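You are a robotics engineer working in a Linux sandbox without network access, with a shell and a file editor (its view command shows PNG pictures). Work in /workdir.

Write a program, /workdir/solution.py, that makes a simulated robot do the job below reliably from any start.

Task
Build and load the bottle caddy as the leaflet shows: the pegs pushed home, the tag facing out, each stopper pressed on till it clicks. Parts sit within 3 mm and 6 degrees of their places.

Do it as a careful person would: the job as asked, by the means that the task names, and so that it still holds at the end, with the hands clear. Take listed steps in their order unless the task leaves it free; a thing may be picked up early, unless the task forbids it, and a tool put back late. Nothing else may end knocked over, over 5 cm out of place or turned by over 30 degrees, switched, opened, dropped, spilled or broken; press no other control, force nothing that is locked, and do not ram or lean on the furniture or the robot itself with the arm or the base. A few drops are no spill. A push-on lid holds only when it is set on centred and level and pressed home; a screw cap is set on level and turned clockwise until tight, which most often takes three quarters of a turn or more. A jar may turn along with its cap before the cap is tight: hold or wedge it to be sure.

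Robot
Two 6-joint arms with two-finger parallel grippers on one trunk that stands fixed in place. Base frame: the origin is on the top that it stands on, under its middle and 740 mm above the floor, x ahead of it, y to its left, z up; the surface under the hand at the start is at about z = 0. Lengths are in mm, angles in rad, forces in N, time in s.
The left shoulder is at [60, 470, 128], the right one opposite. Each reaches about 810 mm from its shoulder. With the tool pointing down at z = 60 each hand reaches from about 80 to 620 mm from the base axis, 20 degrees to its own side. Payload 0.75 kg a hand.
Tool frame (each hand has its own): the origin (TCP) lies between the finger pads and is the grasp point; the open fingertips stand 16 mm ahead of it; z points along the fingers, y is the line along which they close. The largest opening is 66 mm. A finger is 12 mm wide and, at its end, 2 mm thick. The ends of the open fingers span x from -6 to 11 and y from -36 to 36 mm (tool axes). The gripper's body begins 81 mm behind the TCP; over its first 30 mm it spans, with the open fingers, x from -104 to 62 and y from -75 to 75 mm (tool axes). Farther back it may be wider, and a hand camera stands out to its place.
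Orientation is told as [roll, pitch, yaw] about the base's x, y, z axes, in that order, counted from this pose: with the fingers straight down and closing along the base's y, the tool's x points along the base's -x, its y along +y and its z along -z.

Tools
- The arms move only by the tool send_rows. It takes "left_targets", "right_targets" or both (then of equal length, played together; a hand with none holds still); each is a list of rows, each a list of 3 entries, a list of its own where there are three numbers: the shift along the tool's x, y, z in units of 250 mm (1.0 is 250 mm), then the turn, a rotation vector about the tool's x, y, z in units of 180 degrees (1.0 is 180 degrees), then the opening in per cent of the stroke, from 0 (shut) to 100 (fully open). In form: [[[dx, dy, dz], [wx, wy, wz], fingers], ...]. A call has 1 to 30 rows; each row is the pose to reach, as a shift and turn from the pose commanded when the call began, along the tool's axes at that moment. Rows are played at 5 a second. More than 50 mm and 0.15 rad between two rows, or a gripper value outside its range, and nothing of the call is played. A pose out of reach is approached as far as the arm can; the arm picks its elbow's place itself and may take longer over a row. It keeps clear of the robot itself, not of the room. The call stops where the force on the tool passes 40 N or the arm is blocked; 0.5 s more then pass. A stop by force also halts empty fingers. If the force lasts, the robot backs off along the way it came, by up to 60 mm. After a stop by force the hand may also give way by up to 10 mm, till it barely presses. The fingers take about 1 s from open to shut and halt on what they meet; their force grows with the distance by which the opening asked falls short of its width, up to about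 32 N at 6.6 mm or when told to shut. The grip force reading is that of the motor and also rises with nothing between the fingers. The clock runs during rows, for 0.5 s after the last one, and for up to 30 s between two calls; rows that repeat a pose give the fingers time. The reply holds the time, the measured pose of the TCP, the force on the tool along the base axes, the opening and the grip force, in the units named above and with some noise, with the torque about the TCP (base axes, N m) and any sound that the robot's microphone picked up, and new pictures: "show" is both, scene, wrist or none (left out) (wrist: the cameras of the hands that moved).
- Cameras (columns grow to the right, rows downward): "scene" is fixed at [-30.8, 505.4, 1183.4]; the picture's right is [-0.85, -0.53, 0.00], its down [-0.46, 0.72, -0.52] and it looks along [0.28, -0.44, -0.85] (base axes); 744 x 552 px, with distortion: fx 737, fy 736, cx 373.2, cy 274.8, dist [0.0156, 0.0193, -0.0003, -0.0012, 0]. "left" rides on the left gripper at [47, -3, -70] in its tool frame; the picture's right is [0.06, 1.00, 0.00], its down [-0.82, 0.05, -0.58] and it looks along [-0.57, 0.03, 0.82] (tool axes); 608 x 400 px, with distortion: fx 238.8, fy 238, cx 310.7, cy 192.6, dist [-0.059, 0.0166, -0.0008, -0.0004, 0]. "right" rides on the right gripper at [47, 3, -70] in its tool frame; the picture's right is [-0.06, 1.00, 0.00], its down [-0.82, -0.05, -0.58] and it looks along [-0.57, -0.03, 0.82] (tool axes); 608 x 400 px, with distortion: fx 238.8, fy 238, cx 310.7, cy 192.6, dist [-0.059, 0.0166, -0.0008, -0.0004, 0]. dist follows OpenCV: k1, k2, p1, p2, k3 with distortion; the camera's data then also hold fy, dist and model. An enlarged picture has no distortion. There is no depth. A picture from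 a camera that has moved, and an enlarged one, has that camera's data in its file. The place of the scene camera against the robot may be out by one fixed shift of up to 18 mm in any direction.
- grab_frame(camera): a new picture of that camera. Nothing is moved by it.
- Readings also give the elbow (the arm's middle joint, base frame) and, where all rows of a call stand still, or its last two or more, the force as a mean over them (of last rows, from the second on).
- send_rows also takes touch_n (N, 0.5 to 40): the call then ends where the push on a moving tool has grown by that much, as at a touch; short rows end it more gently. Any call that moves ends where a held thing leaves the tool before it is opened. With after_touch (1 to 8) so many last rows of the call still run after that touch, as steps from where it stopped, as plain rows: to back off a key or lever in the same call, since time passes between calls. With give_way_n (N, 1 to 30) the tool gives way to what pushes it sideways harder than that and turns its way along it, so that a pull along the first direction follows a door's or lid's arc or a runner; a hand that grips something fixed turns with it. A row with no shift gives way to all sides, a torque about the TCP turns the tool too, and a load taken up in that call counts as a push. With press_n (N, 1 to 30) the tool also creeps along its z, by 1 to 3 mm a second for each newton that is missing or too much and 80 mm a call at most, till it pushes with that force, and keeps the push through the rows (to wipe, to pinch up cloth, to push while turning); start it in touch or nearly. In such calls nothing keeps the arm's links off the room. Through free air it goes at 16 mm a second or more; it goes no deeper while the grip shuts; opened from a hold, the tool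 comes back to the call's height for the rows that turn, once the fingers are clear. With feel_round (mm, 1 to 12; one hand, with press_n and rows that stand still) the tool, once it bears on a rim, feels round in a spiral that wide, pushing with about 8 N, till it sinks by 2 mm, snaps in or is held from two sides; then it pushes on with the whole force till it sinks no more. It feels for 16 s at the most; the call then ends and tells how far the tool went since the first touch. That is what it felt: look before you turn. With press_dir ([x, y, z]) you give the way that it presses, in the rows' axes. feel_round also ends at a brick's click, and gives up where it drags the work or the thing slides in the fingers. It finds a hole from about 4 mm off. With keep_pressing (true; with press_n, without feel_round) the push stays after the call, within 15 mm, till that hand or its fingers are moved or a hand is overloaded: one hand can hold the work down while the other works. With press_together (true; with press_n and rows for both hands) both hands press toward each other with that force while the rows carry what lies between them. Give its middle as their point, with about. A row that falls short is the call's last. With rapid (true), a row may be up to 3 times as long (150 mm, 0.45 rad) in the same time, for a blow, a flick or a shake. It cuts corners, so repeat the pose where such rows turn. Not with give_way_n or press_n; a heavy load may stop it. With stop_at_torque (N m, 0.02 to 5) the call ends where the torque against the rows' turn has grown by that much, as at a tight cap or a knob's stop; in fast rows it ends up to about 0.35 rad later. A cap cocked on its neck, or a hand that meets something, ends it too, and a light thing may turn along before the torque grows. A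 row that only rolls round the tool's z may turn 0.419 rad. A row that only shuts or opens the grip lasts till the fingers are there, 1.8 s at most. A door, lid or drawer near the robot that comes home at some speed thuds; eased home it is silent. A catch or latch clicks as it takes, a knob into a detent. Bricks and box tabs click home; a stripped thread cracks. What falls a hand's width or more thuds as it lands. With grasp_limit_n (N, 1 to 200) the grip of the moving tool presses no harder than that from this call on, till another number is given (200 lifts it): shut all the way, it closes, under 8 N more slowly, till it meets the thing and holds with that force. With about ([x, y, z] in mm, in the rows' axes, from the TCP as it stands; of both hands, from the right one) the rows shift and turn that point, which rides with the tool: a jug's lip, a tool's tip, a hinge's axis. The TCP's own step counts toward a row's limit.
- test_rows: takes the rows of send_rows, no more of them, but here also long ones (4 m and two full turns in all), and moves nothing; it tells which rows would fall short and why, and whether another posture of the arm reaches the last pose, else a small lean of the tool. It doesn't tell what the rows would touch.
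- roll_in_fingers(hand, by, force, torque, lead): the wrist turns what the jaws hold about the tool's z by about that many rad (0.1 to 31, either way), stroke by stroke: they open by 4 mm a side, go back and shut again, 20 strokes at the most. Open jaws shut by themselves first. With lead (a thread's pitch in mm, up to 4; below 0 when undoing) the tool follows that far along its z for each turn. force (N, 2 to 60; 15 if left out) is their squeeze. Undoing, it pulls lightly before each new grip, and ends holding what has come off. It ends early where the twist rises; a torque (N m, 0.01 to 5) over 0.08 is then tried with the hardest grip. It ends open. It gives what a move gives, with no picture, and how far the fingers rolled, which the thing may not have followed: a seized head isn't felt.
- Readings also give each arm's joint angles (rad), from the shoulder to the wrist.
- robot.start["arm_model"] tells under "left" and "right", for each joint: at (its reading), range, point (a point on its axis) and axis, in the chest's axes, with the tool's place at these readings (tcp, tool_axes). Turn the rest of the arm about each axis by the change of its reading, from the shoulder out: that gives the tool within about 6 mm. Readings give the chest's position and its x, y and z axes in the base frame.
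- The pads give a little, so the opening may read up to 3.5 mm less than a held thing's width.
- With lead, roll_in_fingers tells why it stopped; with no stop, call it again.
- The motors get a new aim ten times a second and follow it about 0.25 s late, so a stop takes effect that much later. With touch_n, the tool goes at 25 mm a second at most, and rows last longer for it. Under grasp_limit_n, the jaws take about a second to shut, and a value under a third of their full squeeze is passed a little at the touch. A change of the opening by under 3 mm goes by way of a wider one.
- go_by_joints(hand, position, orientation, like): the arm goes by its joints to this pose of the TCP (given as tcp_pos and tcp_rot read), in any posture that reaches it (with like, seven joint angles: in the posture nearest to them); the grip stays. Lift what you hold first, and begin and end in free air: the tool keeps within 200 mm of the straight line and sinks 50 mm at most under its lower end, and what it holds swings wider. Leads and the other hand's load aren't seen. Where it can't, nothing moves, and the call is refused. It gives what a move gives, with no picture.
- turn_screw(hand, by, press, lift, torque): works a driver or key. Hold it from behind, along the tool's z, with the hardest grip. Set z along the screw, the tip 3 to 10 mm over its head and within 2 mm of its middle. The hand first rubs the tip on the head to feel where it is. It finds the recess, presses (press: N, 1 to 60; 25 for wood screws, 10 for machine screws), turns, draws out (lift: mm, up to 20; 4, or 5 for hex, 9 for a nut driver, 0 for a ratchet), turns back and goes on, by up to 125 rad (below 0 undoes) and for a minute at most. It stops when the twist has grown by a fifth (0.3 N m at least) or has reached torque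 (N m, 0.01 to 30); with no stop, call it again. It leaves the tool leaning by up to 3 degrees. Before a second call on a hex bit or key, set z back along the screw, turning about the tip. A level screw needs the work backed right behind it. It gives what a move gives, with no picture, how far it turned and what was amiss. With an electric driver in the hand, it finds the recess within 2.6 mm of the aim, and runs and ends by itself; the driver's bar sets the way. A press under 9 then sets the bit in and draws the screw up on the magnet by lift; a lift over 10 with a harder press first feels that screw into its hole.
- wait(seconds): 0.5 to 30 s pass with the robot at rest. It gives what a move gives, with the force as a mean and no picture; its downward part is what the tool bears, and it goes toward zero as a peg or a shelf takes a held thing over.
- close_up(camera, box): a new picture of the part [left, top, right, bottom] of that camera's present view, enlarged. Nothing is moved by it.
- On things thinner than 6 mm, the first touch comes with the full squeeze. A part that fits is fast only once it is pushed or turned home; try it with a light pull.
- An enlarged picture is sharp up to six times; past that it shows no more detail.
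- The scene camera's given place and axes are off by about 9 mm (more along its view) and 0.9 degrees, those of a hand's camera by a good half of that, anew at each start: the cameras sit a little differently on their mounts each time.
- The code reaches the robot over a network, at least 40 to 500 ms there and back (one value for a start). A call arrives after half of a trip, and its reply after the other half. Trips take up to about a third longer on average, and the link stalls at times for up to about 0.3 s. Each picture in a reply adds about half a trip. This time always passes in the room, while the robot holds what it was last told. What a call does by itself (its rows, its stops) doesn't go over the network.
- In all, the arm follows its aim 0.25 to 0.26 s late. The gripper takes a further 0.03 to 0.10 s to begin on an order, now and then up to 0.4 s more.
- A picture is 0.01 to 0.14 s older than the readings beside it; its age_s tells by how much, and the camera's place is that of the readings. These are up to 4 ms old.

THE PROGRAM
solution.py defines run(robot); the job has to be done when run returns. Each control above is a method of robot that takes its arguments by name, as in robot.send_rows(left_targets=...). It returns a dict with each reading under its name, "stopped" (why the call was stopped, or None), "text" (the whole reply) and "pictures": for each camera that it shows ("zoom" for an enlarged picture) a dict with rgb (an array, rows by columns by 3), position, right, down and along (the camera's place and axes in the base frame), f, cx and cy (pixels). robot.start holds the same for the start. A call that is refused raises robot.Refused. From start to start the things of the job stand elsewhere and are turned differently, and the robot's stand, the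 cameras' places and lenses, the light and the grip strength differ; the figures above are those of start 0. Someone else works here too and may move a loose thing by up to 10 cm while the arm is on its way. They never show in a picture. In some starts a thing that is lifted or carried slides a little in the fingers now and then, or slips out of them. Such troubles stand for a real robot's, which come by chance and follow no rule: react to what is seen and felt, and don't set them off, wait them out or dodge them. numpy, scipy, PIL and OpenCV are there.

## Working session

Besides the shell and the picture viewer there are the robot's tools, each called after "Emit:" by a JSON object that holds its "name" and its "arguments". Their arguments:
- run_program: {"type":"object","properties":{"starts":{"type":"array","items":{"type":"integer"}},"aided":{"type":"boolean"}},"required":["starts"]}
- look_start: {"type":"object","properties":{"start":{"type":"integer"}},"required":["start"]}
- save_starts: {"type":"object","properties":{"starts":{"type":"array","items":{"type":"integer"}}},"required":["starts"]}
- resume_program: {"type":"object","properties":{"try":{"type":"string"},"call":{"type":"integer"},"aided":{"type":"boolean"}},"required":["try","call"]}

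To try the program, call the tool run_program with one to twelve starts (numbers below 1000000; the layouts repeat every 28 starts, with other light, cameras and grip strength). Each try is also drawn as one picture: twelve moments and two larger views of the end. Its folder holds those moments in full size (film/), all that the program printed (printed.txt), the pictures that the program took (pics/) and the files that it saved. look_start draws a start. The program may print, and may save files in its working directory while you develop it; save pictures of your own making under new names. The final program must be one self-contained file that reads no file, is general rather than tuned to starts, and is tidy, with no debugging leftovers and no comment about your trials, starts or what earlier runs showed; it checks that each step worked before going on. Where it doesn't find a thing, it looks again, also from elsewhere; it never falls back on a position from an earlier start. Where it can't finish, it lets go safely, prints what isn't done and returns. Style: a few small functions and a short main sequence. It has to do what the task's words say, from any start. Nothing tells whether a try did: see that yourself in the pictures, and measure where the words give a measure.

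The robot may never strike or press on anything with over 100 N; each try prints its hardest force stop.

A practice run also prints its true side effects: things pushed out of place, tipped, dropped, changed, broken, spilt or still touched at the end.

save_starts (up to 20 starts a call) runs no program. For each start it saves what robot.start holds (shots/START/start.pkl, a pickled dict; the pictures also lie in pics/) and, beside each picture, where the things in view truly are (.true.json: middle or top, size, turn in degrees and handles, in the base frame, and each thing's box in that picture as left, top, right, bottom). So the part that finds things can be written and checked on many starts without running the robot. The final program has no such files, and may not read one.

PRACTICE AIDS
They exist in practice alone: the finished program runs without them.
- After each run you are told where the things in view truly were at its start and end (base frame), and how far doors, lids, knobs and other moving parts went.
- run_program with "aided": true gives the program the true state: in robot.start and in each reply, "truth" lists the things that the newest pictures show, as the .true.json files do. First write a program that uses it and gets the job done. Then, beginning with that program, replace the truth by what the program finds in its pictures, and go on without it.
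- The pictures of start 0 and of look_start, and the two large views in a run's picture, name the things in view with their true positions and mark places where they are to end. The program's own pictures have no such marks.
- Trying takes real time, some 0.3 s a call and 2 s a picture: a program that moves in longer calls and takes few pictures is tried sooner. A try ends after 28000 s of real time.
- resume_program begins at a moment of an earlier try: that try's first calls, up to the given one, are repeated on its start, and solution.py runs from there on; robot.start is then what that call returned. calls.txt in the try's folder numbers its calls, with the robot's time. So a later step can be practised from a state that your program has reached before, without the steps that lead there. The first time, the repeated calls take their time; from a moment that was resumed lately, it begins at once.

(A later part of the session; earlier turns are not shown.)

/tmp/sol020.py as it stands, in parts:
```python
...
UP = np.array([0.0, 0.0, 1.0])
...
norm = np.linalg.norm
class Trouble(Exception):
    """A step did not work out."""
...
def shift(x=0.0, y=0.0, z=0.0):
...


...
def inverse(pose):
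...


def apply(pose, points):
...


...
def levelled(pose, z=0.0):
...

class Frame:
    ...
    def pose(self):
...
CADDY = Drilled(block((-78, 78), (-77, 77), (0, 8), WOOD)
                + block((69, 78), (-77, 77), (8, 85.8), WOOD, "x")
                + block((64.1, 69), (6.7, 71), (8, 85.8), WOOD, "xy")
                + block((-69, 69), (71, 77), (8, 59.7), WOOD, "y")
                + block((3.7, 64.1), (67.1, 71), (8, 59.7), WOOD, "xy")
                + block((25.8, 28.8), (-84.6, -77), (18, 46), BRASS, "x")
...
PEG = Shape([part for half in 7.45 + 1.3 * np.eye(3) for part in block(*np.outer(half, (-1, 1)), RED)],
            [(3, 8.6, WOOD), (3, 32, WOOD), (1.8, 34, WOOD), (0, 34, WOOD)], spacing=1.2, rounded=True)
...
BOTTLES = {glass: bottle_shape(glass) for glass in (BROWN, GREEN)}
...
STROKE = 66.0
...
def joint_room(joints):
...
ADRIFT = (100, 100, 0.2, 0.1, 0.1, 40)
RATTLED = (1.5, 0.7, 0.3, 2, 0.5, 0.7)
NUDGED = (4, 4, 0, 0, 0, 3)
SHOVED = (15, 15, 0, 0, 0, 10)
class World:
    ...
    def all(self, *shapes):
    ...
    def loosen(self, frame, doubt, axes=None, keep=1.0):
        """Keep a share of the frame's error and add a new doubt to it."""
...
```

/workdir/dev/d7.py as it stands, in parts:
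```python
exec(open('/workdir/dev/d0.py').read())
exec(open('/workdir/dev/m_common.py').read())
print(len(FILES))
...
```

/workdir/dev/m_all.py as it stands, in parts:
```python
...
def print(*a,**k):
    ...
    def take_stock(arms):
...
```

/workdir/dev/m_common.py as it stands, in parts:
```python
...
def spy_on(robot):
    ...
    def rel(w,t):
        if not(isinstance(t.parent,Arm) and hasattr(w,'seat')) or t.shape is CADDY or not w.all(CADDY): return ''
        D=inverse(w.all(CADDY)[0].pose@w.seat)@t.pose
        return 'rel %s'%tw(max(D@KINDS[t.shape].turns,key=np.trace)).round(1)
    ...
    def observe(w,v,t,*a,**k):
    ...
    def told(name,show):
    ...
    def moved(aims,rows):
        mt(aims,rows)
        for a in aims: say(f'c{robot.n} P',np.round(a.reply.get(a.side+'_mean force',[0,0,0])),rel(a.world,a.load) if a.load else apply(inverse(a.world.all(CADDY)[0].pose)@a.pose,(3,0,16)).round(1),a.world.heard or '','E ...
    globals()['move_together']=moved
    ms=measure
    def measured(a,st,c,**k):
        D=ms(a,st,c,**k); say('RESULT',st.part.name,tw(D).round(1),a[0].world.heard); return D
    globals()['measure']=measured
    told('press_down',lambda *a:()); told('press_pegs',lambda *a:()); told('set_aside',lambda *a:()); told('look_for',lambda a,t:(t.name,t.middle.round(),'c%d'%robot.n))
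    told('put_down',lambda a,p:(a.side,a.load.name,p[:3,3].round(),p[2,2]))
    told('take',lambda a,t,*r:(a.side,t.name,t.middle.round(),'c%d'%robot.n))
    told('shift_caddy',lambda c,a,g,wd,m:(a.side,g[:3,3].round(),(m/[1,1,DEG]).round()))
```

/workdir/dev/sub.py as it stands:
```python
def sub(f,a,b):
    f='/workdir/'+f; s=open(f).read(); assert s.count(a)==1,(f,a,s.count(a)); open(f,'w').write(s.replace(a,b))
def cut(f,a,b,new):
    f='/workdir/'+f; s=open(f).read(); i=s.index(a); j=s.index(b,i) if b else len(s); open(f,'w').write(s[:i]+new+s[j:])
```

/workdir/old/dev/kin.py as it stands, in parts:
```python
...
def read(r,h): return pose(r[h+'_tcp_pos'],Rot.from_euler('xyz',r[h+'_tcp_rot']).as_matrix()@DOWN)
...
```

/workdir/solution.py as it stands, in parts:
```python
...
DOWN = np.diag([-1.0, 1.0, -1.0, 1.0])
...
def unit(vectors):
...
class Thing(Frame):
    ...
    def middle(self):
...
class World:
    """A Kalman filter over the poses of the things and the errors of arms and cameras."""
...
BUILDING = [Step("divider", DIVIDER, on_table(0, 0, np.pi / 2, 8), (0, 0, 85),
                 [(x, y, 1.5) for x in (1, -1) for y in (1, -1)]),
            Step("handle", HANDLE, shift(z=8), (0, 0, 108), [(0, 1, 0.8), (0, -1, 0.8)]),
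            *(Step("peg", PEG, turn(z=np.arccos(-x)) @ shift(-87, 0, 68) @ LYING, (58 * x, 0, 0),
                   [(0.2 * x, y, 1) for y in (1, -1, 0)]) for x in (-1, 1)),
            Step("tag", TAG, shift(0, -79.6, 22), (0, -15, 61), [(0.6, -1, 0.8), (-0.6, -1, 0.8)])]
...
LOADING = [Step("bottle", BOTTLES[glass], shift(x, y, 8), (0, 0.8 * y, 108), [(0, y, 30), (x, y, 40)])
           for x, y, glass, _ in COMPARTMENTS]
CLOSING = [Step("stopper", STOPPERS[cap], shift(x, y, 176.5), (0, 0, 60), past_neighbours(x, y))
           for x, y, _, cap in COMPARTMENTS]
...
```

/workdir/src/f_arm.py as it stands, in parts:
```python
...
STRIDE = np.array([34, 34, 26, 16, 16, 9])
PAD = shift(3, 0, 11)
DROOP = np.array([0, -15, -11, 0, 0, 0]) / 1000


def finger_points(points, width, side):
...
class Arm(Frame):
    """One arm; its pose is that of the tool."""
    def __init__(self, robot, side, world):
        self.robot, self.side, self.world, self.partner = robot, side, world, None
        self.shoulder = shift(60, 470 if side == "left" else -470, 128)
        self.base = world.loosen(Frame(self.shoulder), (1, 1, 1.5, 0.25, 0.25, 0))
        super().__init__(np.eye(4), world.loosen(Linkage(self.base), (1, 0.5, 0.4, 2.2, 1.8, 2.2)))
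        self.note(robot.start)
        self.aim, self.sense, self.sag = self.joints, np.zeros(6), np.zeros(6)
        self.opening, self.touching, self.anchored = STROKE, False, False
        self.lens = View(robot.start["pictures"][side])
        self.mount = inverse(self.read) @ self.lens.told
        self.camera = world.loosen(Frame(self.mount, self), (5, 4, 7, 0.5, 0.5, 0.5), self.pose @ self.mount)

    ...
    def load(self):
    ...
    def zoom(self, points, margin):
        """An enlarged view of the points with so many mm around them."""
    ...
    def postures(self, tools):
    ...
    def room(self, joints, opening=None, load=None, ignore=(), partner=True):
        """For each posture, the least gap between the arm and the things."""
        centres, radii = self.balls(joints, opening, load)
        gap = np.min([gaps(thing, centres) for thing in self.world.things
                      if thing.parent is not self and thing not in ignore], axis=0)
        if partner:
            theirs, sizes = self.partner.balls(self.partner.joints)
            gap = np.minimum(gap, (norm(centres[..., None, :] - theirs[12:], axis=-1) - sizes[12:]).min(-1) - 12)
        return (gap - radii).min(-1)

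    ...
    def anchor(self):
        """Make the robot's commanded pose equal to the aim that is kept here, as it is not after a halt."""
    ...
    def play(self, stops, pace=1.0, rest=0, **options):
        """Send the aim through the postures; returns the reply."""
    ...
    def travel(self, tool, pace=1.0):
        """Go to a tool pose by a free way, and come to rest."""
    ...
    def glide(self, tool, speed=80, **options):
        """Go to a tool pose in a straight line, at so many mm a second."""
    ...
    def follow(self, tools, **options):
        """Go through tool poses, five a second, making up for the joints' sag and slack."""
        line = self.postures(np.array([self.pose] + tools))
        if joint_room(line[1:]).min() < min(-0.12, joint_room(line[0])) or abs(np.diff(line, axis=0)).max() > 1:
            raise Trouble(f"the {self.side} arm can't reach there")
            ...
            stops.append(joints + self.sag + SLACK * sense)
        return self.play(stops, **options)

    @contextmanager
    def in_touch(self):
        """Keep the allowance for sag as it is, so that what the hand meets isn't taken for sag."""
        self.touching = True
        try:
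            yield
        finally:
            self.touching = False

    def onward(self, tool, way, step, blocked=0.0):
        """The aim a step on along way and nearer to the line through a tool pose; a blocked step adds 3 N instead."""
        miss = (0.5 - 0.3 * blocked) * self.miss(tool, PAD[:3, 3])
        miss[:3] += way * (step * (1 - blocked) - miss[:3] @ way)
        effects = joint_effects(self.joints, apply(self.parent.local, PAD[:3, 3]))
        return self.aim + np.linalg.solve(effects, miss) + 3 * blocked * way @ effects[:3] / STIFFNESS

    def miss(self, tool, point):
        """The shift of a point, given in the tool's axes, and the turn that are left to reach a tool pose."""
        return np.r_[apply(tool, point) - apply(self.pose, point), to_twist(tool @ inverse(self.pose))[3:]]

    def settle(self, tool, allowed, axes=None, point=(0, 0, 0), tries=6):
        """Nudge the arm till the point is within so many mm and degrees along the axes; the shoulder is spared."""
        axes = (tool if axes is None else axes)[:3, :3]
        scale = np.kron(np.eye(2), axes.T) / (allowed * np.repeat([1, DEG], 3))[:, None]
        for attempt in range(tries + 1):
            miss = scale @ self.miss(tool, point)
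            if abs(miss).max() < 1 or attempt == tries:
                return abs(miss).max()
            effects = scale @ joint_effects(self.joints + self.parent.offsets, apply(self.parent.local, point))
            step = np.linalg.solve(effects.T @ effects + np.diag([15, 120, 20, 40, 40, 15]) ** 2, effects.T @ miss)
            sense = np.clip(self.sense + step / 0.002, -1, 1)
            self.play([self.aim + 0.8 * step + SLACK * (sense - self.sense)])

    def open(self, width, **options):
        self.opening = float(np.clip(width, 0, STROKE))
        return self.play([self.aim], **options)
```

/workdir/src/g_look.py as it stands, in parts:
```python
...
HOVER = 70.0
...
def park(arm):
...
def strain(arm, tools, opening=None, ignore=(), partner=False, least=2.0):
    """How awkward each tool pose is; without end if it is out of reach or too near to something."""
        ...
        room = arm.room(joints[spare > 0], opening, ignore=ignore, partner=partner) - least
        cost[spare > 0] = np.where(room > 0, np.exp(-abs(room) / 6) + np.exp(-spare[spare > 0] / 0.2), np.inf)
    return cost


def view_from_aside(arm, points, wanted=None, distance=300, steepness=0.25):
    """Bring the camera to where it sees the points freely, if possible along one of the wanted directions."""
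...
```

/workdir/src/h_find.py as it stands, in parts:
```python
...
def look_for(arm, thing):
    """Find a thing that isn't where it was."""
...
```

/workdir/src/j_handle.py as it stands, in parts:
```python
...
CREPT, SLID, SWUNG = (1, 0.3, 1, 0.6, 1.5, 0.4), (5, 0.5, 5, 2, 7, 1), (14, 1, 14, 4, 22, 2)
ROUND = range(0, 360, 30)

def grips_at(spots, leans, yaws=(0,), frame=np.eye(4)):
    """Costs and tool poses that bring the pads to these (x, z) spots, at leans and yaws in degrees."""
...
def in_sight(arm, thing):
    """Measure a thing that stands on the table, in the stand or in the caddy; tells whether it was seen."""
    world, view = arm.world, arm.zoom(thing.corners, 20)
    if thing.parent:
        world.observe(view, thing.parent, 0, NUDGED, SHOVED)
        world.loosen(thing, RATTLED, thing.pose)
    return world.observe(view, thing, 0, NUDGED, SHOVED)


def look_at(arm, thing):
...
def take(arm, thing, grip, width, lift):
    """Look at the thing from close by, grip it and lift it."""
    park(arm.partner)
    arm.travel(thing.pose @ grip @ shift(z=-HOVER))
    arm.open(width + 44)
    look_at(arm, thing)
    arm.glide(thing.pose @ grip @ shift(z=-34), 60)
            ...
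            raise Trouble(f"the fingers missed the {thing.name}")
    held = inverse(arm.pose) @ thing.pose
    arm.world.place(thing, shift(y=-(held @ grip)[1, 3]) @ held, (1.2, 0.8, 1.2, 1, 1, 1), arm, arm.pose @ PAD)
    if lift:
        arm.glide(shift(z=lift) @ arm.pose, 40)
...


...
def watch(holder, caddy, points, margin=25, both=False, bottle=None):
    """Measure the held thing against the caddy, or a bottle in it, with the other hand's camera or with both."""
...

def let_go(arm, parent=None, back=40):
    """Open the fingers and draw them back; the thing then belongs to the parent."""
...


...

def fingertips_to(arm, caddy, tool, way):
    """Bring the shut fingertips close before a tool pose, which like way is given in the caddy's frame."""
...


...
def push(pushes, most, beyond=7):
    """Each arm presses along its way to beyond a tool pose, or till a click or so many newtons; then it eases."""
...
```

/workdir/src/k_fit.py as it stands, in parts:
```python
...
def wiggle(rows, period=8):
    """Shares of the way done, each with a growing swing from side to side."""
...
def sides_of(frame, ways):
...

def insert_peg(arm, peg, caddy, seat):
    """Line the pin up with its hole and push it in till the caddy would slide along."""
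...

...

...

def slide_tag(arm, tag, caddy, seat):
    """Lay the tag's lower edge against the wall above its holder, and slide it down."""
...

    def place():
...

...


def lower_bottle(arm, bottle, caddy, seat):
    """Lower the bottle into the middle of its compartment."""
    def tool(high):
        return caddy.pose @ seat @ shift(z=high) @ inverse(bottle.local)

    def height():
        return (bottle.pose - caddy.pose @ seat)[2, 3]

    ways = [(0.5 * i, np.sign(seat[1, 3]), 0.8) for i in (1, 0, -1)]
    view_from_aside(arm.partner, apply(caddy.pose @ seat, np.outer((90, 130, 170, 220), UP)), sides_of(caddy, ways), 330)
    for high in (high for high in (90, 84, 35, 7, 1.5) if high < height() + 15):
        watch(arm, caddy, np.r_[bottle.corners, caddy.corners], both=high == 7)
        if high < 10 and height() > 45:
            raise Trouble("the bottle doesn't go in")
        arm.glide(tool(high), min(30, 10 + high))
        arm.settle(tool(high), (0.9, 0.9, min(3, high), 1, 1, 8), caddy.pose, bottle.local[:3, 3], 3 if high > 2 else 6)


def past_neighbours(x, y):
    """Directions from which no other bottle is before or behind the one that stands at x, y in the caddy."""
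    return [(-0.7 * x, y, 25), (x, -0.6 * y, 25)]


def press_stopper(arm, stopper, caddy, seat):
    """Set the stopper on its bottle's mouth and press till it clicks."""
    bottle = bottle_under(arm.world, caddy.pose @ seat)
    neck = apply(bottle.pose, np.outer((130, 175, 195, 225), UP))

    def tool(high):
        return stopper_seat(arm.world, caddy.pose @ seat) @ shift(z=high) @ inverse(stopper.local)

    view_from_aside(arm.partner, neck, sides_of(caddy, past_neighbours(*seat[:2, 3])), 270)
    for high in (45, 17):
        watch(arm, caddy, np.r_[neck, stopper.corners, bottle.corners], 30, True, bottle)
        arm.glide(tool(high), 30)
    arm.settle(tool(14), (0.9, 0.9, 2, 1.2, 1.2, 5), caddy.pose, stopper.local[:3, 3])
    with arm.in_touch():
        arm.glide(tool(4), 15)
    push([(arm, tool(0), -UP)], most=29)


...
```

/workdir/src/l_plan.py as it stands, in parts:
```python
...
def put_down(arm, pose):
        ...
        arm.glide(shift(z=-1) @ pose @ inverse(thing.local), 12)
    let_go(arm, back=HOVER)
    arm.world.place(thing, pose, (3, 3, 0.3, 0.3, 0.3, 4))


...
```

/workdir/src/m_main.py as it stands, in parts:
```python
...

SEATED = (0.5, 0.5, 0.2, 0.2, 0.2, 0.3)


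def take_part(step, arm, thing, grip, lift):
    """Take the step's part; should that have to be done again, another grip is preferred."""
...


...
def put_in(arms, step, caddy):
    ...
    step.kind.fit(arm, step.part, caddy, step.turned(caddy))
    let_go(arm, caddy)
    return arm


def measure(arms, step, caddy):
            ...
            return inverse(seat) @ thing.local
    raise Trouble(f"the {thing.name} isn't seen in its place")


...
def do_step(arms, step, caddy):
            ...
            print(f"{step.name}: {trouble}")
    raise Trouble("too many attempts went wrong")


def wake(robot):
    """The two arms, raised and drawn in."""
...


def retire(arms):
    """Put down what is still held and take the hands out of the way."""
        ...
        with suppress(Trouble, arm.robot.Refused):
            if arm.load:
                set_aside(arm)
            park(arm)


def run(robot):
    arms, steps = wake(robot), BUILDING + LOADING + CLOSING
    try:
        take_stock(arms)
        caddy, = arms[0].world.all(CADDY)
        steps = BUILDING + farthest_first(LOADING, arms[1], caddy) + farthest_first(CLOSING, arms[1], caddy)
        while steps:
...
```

```bash
cd /workdir && cat > /tmp/e1.py <<'E'
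exec(open('dev/sub.py').read())
# keep-out round the arm's own foot, halts on rows out of reach, memory of failed takes
sub('src/f_arm.py','''        if partner:
            theirs, sizes''','''        gap = np.minimum(gap, norm(centres - apply(self.shoulder, -108 * UP), axis=-1) - OWN_FOOT)
        if partner:
            theirs, sizes''')
sub('src/f_arm.py','''DROOP = np.array([0, -15, -11, 0, 0, 0]) / 1000
''','''DROOP = np.array([0, -15, -11, 0, 0, 0]) / 1000
OWN_FOOT = 126.0
''')
sub('src/f_arm.py','''        self.opening, self.touching, self.anchored = STROKE, False, False
''','''        self.opening, self.touching, self.anchored, self.failed_takes = STROKE, False, False, []
''')
sub('src/f_arm.py','''        return self.play(stops, **options)

    @contextmanager''','''        if "out of reach" in self.play(stops, **options)["text"]:
            raise Trouble(f"the {self.side} arm falls short")

    @contextmanager''')
sub('src/g_look.py','''np.exp(-spare[spare > 0] / 0.2), np.inf)
    return cost
''','''np.exp(-spare[spare > 0] / 0.2), np.inf)
    return cost + 0.8 * sum(np.exp(-norm((joints - failed) * STRIDE, axis=-1) / 8) for failed in arm.failed_takes)
''')
sub('src/j_handle.py','''    world, view = arm.world, arm.zoom(thing.corners, 20)
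    if thing.parent:
        world.observe(view, thing.parent, 0, NUDGED, SHOVED)
        world.loosen(thing, RATTLED, thing.pose)
    return''','''    world, view = arm.world, arm.zoom(thing.corners, 20)
    if thing.parent:
        seen = world.observe(view, thing.parent, 0, NUDGED, SHOVED)
        if thing.parent.shape is CADDY:
            return world.observe(view, thing) or seen
        world.loosen(thing, RATTLED, thing.pose)
    return''')
sub('src/j_handle.py','''    park(arm.partner)
    arm.travel(thing.pose @ grip @ shift(z=-HOVER))
''','''    park(arm.partner)
    arm.failed_takes.append(arm.postures(thing.pose @ grip))
    arm.travel(thing.pose @ grip @ shift(z=-HOVER))
''')
sub('src/j_handle.py','''    held = inverse(arm.pose) @ thing.pose
    arm.world.place(thing, shift(y=-(held @ grip)[1, 3]) @ held, (1.2, 0.8, 1.2, 1, 1, 1), arm, arm.pose @ PAD)
''','''    arm.failed_takes.pop()
    held = inverse(arm.pose) @ thing.pose
    arm.world.place(thing, shift(y=-(held @ grip)[1, 3]) @ held, GRIPPED, arm, arm.pose @ PAD)
''')
sub('src/j_handle.py','''ROUND = range''','''GRIPPED, SEATED = (1.2, 0.8, 1.2, 1, 1, 1), (0.5, 0.5, 0.2, 0.2, 0.2, 0.3)
ROUND = range''')
sub('src/m_main.py','''SEATED = (0.5, 0.5, 0.2, 0.2, 0.2, 0.3)


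def take_part''','''def take_part''')
cut('src/j_handle.py','def let_go(','def fingertips_to','''def let_go(arm, parent=None):
    """Open the fingers a little; the thing then belongs to the parent."""
    thing = arm.load
    local = thing.pose if parent is None else inverse(parent.pose) @ thing.pose
    with arm.in_touch():
        arm.open(arm.width + 10, rest=2)
    arm.world.place(thing, local, (1.5, 1.5, 1.5, 1, 1, 2), parent)


def best_poke(arm, spot, way, partner=False):
    """The cost, arm and tool pose with which the shut fingertips best press along way on a spot."""
    _, grips = grips_at([(0, 0)], range(0, 61, 15), ROUND, shift(*spot))
    grips = grips @ shift(z=-5)
    aligned = grips[:, :3, 2] @ way
    costs = 4 * (1 - aligned) + sum(strain(arm, shift(*-out * way) @ grips, 4, (), partner, 0) for out in (9, 45))
    costs[(aligned < -0.3) | (joint_room(arm.postures(shift(*25 * way) @ grips)) < -0.1)] = np.inf
    return costs.min(), arm, grips[costs.argmin()]


''')
sub('src/l_plan.py','''    let_go(arm, back=HOVER)
    arm.world.place(thing, pose, (3, 3, 0.3, 0.3, 0.3, 4))
''','''    let_go(arm)
    arm.world.place(thing, pose, (3, 3, 0.3, 0.3, 0.3, 4))
    arm.glide(arm.pose @ shift(z=-HOVER), 50)
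''')
sub('src/m_main.py','''    let_go(arm, caddy)
    return arm
''','''    if arm.load:
        let_go(arm, caddy)
    arm.glide(arm.pose @ shift(z=-40), 50)
    return arm
''')
cut('src/k_fit.py','def insert_peg(','def slide_tag','''@contextmanager
def braced(arm, caddy, side):
    """Hold the fingertips against one end of the caddy for a while; gives that push, if the hand reaches there."""
    pegs = [peg for peg in arm.world.all(PEG) if peg.parent is caddy and side * peg.local[0, 3] > 0]
    spot = apply(pegs[0].pose, (2, 0, -9)) if pegs else apply(caddy.pose, (78 * side, 0, 76))
    way = np.array([-side, 0, 0])
    cost, _, tool = best_poke(arm, spot, caddy.pose[:3, :3] @ way, partner=True)
    if cost == np.inf:
        yield []
        return
    tool = inverse(caddy.pose) @ tool
    fingertips_to(arm, caddy, tool, way)
    yield [(arm, caddy.pose @ tool, caddy.pose[:3, :3] @ way)]
    arm.glide(caddy.pose @ shift(*-35 * way) @ tool, 40)


def insert_peg(arm, peg, caddy, seat):
    """Line the pin up with its hole and push it in till it holds; the other hand stops the caddy if it slides along."""
    def tool(out, aside=0.0, up=0.0):
        return caddy.pose @ seat @ shift(up, aside, -out) @ inverse(peg.local)

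    def look_on():
        view_from_aside(arm.partner, points, sides_of(caddy, [(0.3 * side, 1, 0.5), (0.3 * side, -1, 0.5)]), 280)

    def left_out():
        watch(arm, caddy, np.r_[peg.corners, points], 35, both=True)
        return -(inverse(caddy.pose @ seat) @ peg.pose)[2, 3]

    points, side = apply(caddy.pose @ seat, np.outer((5, -15, -35), UP)), np.sign(seat[0, 3])
    look_on()
    for attempt in range(5):
        left_out()
        arm.glide(tool(32), 30)
        left_out()
        arm.settle(tool(29), (0.7, 0.7, 2, 1.5, 1.5, 4), peg.pose, apply(peg.local, (0, 0, 34)))
        with arm.in_touch():
            arm.follow([tool(27 - 9 * share, attempt * swing, attempt * np.sin(3 * np.pi * share))
                        for share, swing in wiggle(6 + 18 * bool(attempt), 6)])
            if left_out() < 22.5:
                break
            arm.glide(arm.pose @ peg.local @ shift(z=-12) @ inverse(peg.local), 30)
    else:
        raise Trouble("the peg doesn't find its hole")
    push([(arm, tool(6), (caddy.pose @ seat)[:3, 2])], most=26, beyond=0)
    for attempt in range(3):
        out = left_out()
        if out < 10.5 + 0.7 * attempt:
            return
        with braced(arm.partner, caddy, -side) as brace, arm.in_touch():
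            arm.follow([tool(out - 2 * share, 1.5 * swing, np.sin(3 * np.pi * share)) for share, swing in wiggle(12, 6)])
            push([(arm, tool(5), (caddy.pose @ seat)[:3, 2]), *brace], most=18, beyond=3 * len(brace))
        look_on()
    if left_out() > 12:
        raise Trouble("the peg sticks")


''')
cut('src/k_fit.py','def lower_bottle(','def past_neighbours','''def lower_bottle(arm, bottle, caddy, seat):
    """Lower the bottle into the middle of its compartment."""
    def tool(high):
        return caddy.pose @ seat @ shift(z=high) @ inverse(bottle.local)

    def height():
        return (bottle.pose - caddy.pose @ seat)[2, 3]

    ways = sides_of(caddy, [(0.5 * i, np.sign(seat[1, 3]), 1) for i in (1, 0, -1)])
    view_from_aside(arm.partner, apply(caddy.pose @ seat, np.outer((60, 85, 110, 170), UP)), ways, 340)
    for high in (high for high in (90, 84, 35, 7, 1.5) if high < height() + 15):
        watch(arm, caddy, np.r_[bottle.corners, caddy.corners], both=high == 7)
        if high < 10 and height() > 45:
            raise Trouble("the bottle doesn't go in")
        arm.glide(tool(high), min(30, 10 + high))
        arm.settle(tool(high), (0.9, 0.9, min(3, high), 1, 1, 8), caddy.pose, bottle.local[:3, 3], 3 if high > 2 else 6)
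    centre_bottle(arm, bottle, caddy, seat)


def centre_bottle(arm, bottle, caddy, seat):
    """Let the bottle stand free and see where it stands; if that is off, grip it again and move it by so much."""
    for attempt in range(5):
        held = arm.pose
        let_go(arm, caddy)
        arm.world.place(bottle, levelled(bottle.local, seat[2, 3]), SEATED, caddy)
        view = arm.partner.zoom(np.r_[bottle.corners, caddy.corners], 15)
        held = inverse(arm.pose) @ held
        seen = arm.world.observe(view, caddy, 0, NUDGED) and arm.world.observe(view, bottle, (3, 3, 0, 0, 0, 0))
        off, held = (bottle.pose - caddy.pose @ seat)[:2, 3], arm.pose @ held
        if not seen or norm(off) < 1.3 + 0.15 * attempt or attempt == 4:
            return
        with arm.in_touch():
            arm.open(0)
        arm.world.place(bottle, inverse(arm.pose) @ bottle.pose, GRIPPED, arm, arm.pose @ PAD)
        goal = shift(*-off, (arm.pose - held)[2, 3]) @ held
        arm.glide(shift(z=9) @ goal, 15)
        arm.glide(shift(z=1.5) @ goal, 10)
        arm.settle(shift(z=1.5) @ goal, (0.6, 0.6, 1, 1, 1, 8), caddy.pose, bottle.local[:3, 3])


''')
sub('src/m_main.py','''    raise Trouble(f"the {thing.name} isn't seen in its place")
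''','''    try:
        look_for(arms[0], world.place(thing, levelled(thing.pose), ADRIFT))
    except Lost:
        world.place(thing, start, SEATED, caddy)
    raise Trouble(f"the {thing.name} isn't seen in its place")
''')
sub('dev/m_common.py',"    told('press_down'","""    told('braced',lambda a,c,s:(a.side,s)); told('let_go',lambda a,*r:(a.load.name,'tool y in caddy',(inverse(a.world.all(CADDY)[0].pose)@a.pose)[:2,1].round(1),(inverse(a.world.all(CADDY)[0].pose@a.world.seat)@a.load.pose)[:3,3].round(1)))
    told('press_down'""")
sub('dev/m_common.py',"        if not(isinstance(t.parent,Arm) and","""        if t.shape in BOTTLES.values() and isinstance(t.parent,Thing): return 'at %s'%(t.local[:2,3]-np.sign(t.local[:2,3])*(33.5,36.5)).round(1)
        if not(isinstance(t.parent,Arm) and""")
E
python3 /tmp/e1.py && grep -n "\.glide(.*)\[\|= arm.glide\|= self.glide\|= arm.follow\|return self.follow" src/*.py; sed -n '1,120p' src/h_find.py
```

```text
src/f_arm.py:276:        return self.follow([self.pose @ from_twist(twist * (k + 1) / count) for k in range(count)], **options)
src/m_main.py:209:        arm.glide(arm.shoulder @ shift(*380 * unit((arm.pose - arm.shoulder)[:2, 3]), 200) @ DOWN, 200)


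# ---------------------------------------------------------------- finding things by their colours

TINTS = np.array([[(-25, -12, -5), (14, 12, 5)], [(-20, 42, -20), (35, 95, -4)], [(-50, 68, -45), (5, 150, -16)],
                  [(-48, 38, -3), (5, 90, 10)], [(-48, 17, -6), (-5, 38, 3)], [(-40, 35, 13), (20, 120, 60)],
                  [(-18, 30, -60), (35, 140, -14)], [(-7, 17, -10), (40, 53, 2)], [(-48, 38, -3), (-8, 85, 10)],
                  [(-48, 20, -50), (-5, 45, -7)], [(-32, 48, -20), (30, 100, -4)]]) / 100
ROOM_COLOURS = [colour for colour in range(len(COLOURS)) if colour not in BOTTLES]
WAYS = np.array([(turn(z=2.4 * k) @ turn(y=np.arccos(1 - (k + 0.5) / 60)))[:3, 2] for k in range(120)])
LYING = turn(y=np.pi / 2)
TURNED = np.array([turn(z=2.4 * k) for k in range(60)])
RESTS = {PEG: TURNED @ shift(z=9) @ LYING, LEAFLET_FOOT: [turn(z=yaw * DEG) for yaw in range(-102, -77, 4)],
         **dict.fromkeys(STOPPERS.values(), TURNED @ (20 * [np.eye(4), shift(z=28) @ DOWN, shift(z=14) @ LYING]))}
SPOTTED = (5, 5, 0.2, 0.1, 0.1, 6)


def within_table(spots, margin=0):
    return (abs(spots[..., 0] - 305) < 375 - margin) & (abs(spots[..., 1]) < 600 - margin)


def covered(view, pixels):
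    blank = np.zeros_like(view.free)
    return cv2.fillConvexPoly(blank, cv2.convexHull(pixels.astype(np.int32)), 1) if len(pixels) else blank


def colour_votes(view):
    """How each pixel speaks for a thing that would show each colour there; the table's blue is the standard."""
    tints = tint(view.soft)
    spots = view.at_height(np.dstack(np.indices(view.free.shape)[::-1]), 0)
    near = within_table(spots) & (view.free > 0)
    table = tints[near] if near.any() else tints[0]
    tints = (tints - np.median(table[table[:, 1] <= np.percentile(table[:, 1], 35)], axis=0))[:, :, None]
    fits = ((tints > TINTS[:, 0]) & (tints < TINTS[:, 1])).all(3)
    blue = np.argwhere(ndimage.binary_opening(fits[..., TABLE] & near, iterations=3))
    votes = fits.astype(np.int8) * 2 - fits[..., TABLE, None] - ~ndimage.maximum_filter(fits, (5, 5, 1))
    votes[..., TABLE] = -4 * ~fits[..., TABLE]
    votes[..., ROOM_COLOURS] *= (covered(view, blue[:, ::-1]) | within_table(spots, 100))[..., None] > 0
    return votes * (view.free[..., None] > 0)


def unexplained(view, known):
    """A view's colour votes without those that known things account for."""
    if view.votes is None:
        view.votes = colour_votes(view)
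    votes = view.votes.copy()
    for thing in known:
        points = apply(thing.pose, thing.shape.edges(np.zeros(3))[0])
        pixels = view.project(points[apply(inverse(view.pose), points)[:, 2] > 20])
        rows, columns = np.nonzero(cv2.dilate(covered(view, pixels), np.ones((5, 5))))
        own = (view.votes[rows, columns][:, thing.shape.colours] > 0).any(1)
        votes[rows[own], columns[own]] = votes[rows, columns, TABLE] = 0
        votes[rows, columns] += votes[rows, columns] == -1
    return votes


class Sketch:
    """A thing with what is on it, as points of its colours and of the table round it, seen from all sides."""

    def __init__(self, family):
        corners = apply(inverse(family[0].pose), np.concatenate([thing.corners for thing in family]))
        self.middle, self.sizes = (corners.min(0) + corners.max(0)) / 2, np.ptp(corners, axis=0)
        self.power = 1 if family[0].shape is LEAFLET_FOOT else 3
        self.points, self.colours = (np.array(column) for column in zip(*(self.from_side(family, way) for way in WAYS)))

    def from_side(self, family, way):
        across, pose, cell = unit(np.cross(way, UP)), family[0].pose, norm(self.sizes) / 30 + 0.2
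        grid = (np.indices((37, 37)).reshape(2, -1).T - 18) * cell
        eye, rays = self.middle + 500 * way, grid @ [across, np.cross(way, across)] - 500 * way
        depth, colours = cast_things(family, apply(pose, eye), rays @ pose[:3, :3].T)
        off, nearest = ndimage.distance_transform_edt(np.isinf(depth).reshape(37, 37), return_indices=True)
        points = eye + rays * depth.reshape(37, 37)[tuple(nearest)].reshape(-1, 1)
        shares = np.isfinite(depth) / np.sqrt(np.bincount(colours)[colours])
        picks = np.r_[np.searchsorted(np.cumsum(shares), np.linspace(0.004, 0.996, 120) * shares.sum()),
                      CHANCE.choice(np.flatnonzero(abs(off - 1.6 - 3 / cell) < 0.7), 40)]
        return points[picks], colours[picks]

    def scores(self, view, votes, poses):
        """For each pose, the mean vote of the pixels that the points fall on."""
        seen = inverse(view.pose) @ poses
        spin, origin = seen[:, :3, :3], seen[:, None, :3, 3]
        sides = ((-origin @ spin - self.middle)[:, 0] @ WAYS.T).argmax(1)
        local = self.points[sides] @ np.swapaxes(spin, 1, 2) + origin
        pixels = view.centre + 0.5 + view.f * local[..., :2] / np.maximum(local[..., 2:], 1e-3)
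        pixels = np.clip(pixels, 0, np.array(view.free.shape[::-1]) - 1).astype(int)
        return votes[pixels[..., 1], pixels[..., 0], self.colours[sides]].sum(1) / 240

    def climb(self, polls, poses):
        """The pose near one of these that suits the views' votes best, and how well it does."""
        for scale in (1, 0.8, 0.6, 0.4, 0.3, 0.15, 0):
            merits = sum(np.maximum(self.scores(view, votes, poses), -0.4) ** self.power for view, votes in polls)
            poses = np.resize(poses[np.argsort(-merits)[:20]], (300, 4, 4))
            steps = CHANCE.normal(size=(len(poses), 3)) * scale * (np.arange(len(poses)) > 0)[:, None]
            middles = poses[:, :2, :3] @ self.middle + poses[:, :2, 3] + steps[:, :2] * np.median(self.sizes) / 7
            poses[:, :3, :3] = Rotation.from_rotvec(steps[:, 2:] * min(0.16, 25 / norm(self.sizes)) * UP).as_matrix() @ poses[:, :3, :3]
            poses[:, :2, 3] = middles - poses[:, :2, :3] @ self.middle
        return poses[0], merits.max()

    def seeds(self, view, votes, rests, known):
        """Poses on the table, not behind known things, that put the thing over pixels of its colours."""
        pixels = [np.argwhere(votes[..., colour] > 0)[:, ::-1] for colour in np.unique(self.colours)]
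        pixels = np.concatenate([CHANCE.permutation(found)[:400] for found in pixels])
        spots = view.at_height(pixels, CHANCE.uniform(0, 2 * apply(rests[0], self.middle)[2], (len(pixels), 1)))
        spots = spots[within_table(spots) & (view.cast(pixels, known)[0] > apply(inverse(view.pose), spots)[:, 2] + 15)]
        return np.array([shift(*(spot - apply(rest, self.middle))[:2]) @ rest
                         for spot, rest in zip(spots, itertools.cycle(rests))])


def find(world, views, family):
    """Look in the views for a thing with what is on it, and enter it in the world; tells whether it was found."""
    thing, sketch = family[0], Sketch(family)
    known = [other for other in world.things if other not in (world.room, *family)]
    polls = [(view, unexplained(view.recalled(), known)) for view in views]
    seeds = [sketch.seeds(view, votes, RESTS.get(thing.shape, TURNED), known) for view, votes in polls]
    guesses = [sketch.climb([poll], poses)[0] for poll, poses in zip(polls, seeds) if len(poses)]
    pose, merit = sketch.climb(polls, np.array(guesses)) if guesses else (None, 0)
    if merit < 0.15:
        return False
    world.place(thing, pose, SPOTTED)
    world.things += [part for part in family if part not in world.things]
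```

```bash
cd /workdir && cat > /tmp/e2.py <<'E'
exec(open('dev/sub.py').read())
cut('src/k_fit.py','def centre_bottle(','def past_neighbours','''def centre_bottle(arm, bottle, caddy, seat):
    """Let the bottle stand free and see where it stands; if that is off, grip it again and move it by so much."""
    for attempt in range(5):
        let_go(arm, caddy)
        arm.world.place(bottle, levelled(bottle.local, seat[2, 3]), SEATED, caddy)
        view = arm.partner.zoom(np.r_[bottle.corners, caddy.corners], 15)
        seen = arm.world.observe(view, caddy, 0, NUDGED) and arm.world.observe(view, bottle, (3, 3, 0, 0, 0, 0))
        off = (bottle.pose - caddy.pose @ seat)[:2, 3]
        if not seen or norm(off) < 1.3 + 0.15 * attempt or attempt == 4:
            return
        with arm.in_touch():
            arm.open(0)
        arm.world.place(bottle, inverse(arm.pose) @ bottle.pose, GRIPPED, arm, arm.pose @ PAD)
        goal = shift(*-off, 1.5) @ arm.pose
        arm.glide(shift(z=7) @ goal, 15)
        arm.glide(goal, 10)
        arm.settle(goal, (0.6, 0.6, 1, 1, 1, 8), caddy.pose, bottle.local[:3, 3])


''')
sub('src/f_arm.py','        return self.follow([self.pose @ from','        self.follow([self.pose @ from')
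sub('src/m_main.py','''    raise Trouble("too many attempts went wrong")
''','''    if not (step.askew and step in LOADING):
        raise Trouble("too many attempts went wrong")
    print(f"Not done: a {step.part.name} stands in its compartment, but isn't seen within 3 mm of the middle.")
''')
cut('src/m_main.py','def wake(','def retire','''def wake(arms):
    """Raise the arms and draw them in."""
    for arm in arms:
        arm.anchor()
        with suppress(Trouble):
            arm.glide(arm.shoulder @ shift(*380 * unit((arm.pose - arm.shoulder)[:2, 3]), 200) @ DOWN, 200)
    for arm in arms:
        park(arm)


''')
sub('src/m_main.py','''    arms, steps = wake(robot), BUILDING + LOADING + CLOSING
    try:
        take_stock(arms)
        caddy, = arms[0].world.all(CADDY)
''','''    world, steps = World(), BUILDING + LOADING + CLOSING
    arms = [Arm(robot, side, world) for side in ("left", "right")]
    arms[0].partner, arms[1].partner = arms[::-1]
    try:
        wake(arms)
        take_stock(arms)
        caddy, = world.all(CADDY)
''')
E
python3 /tmp/e2.py && ./build.sh dev/m_common.py dev/m_all.py && python3 -m pyflakes solution.py 2>/dev/null | head
```

```text
(no output)
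```

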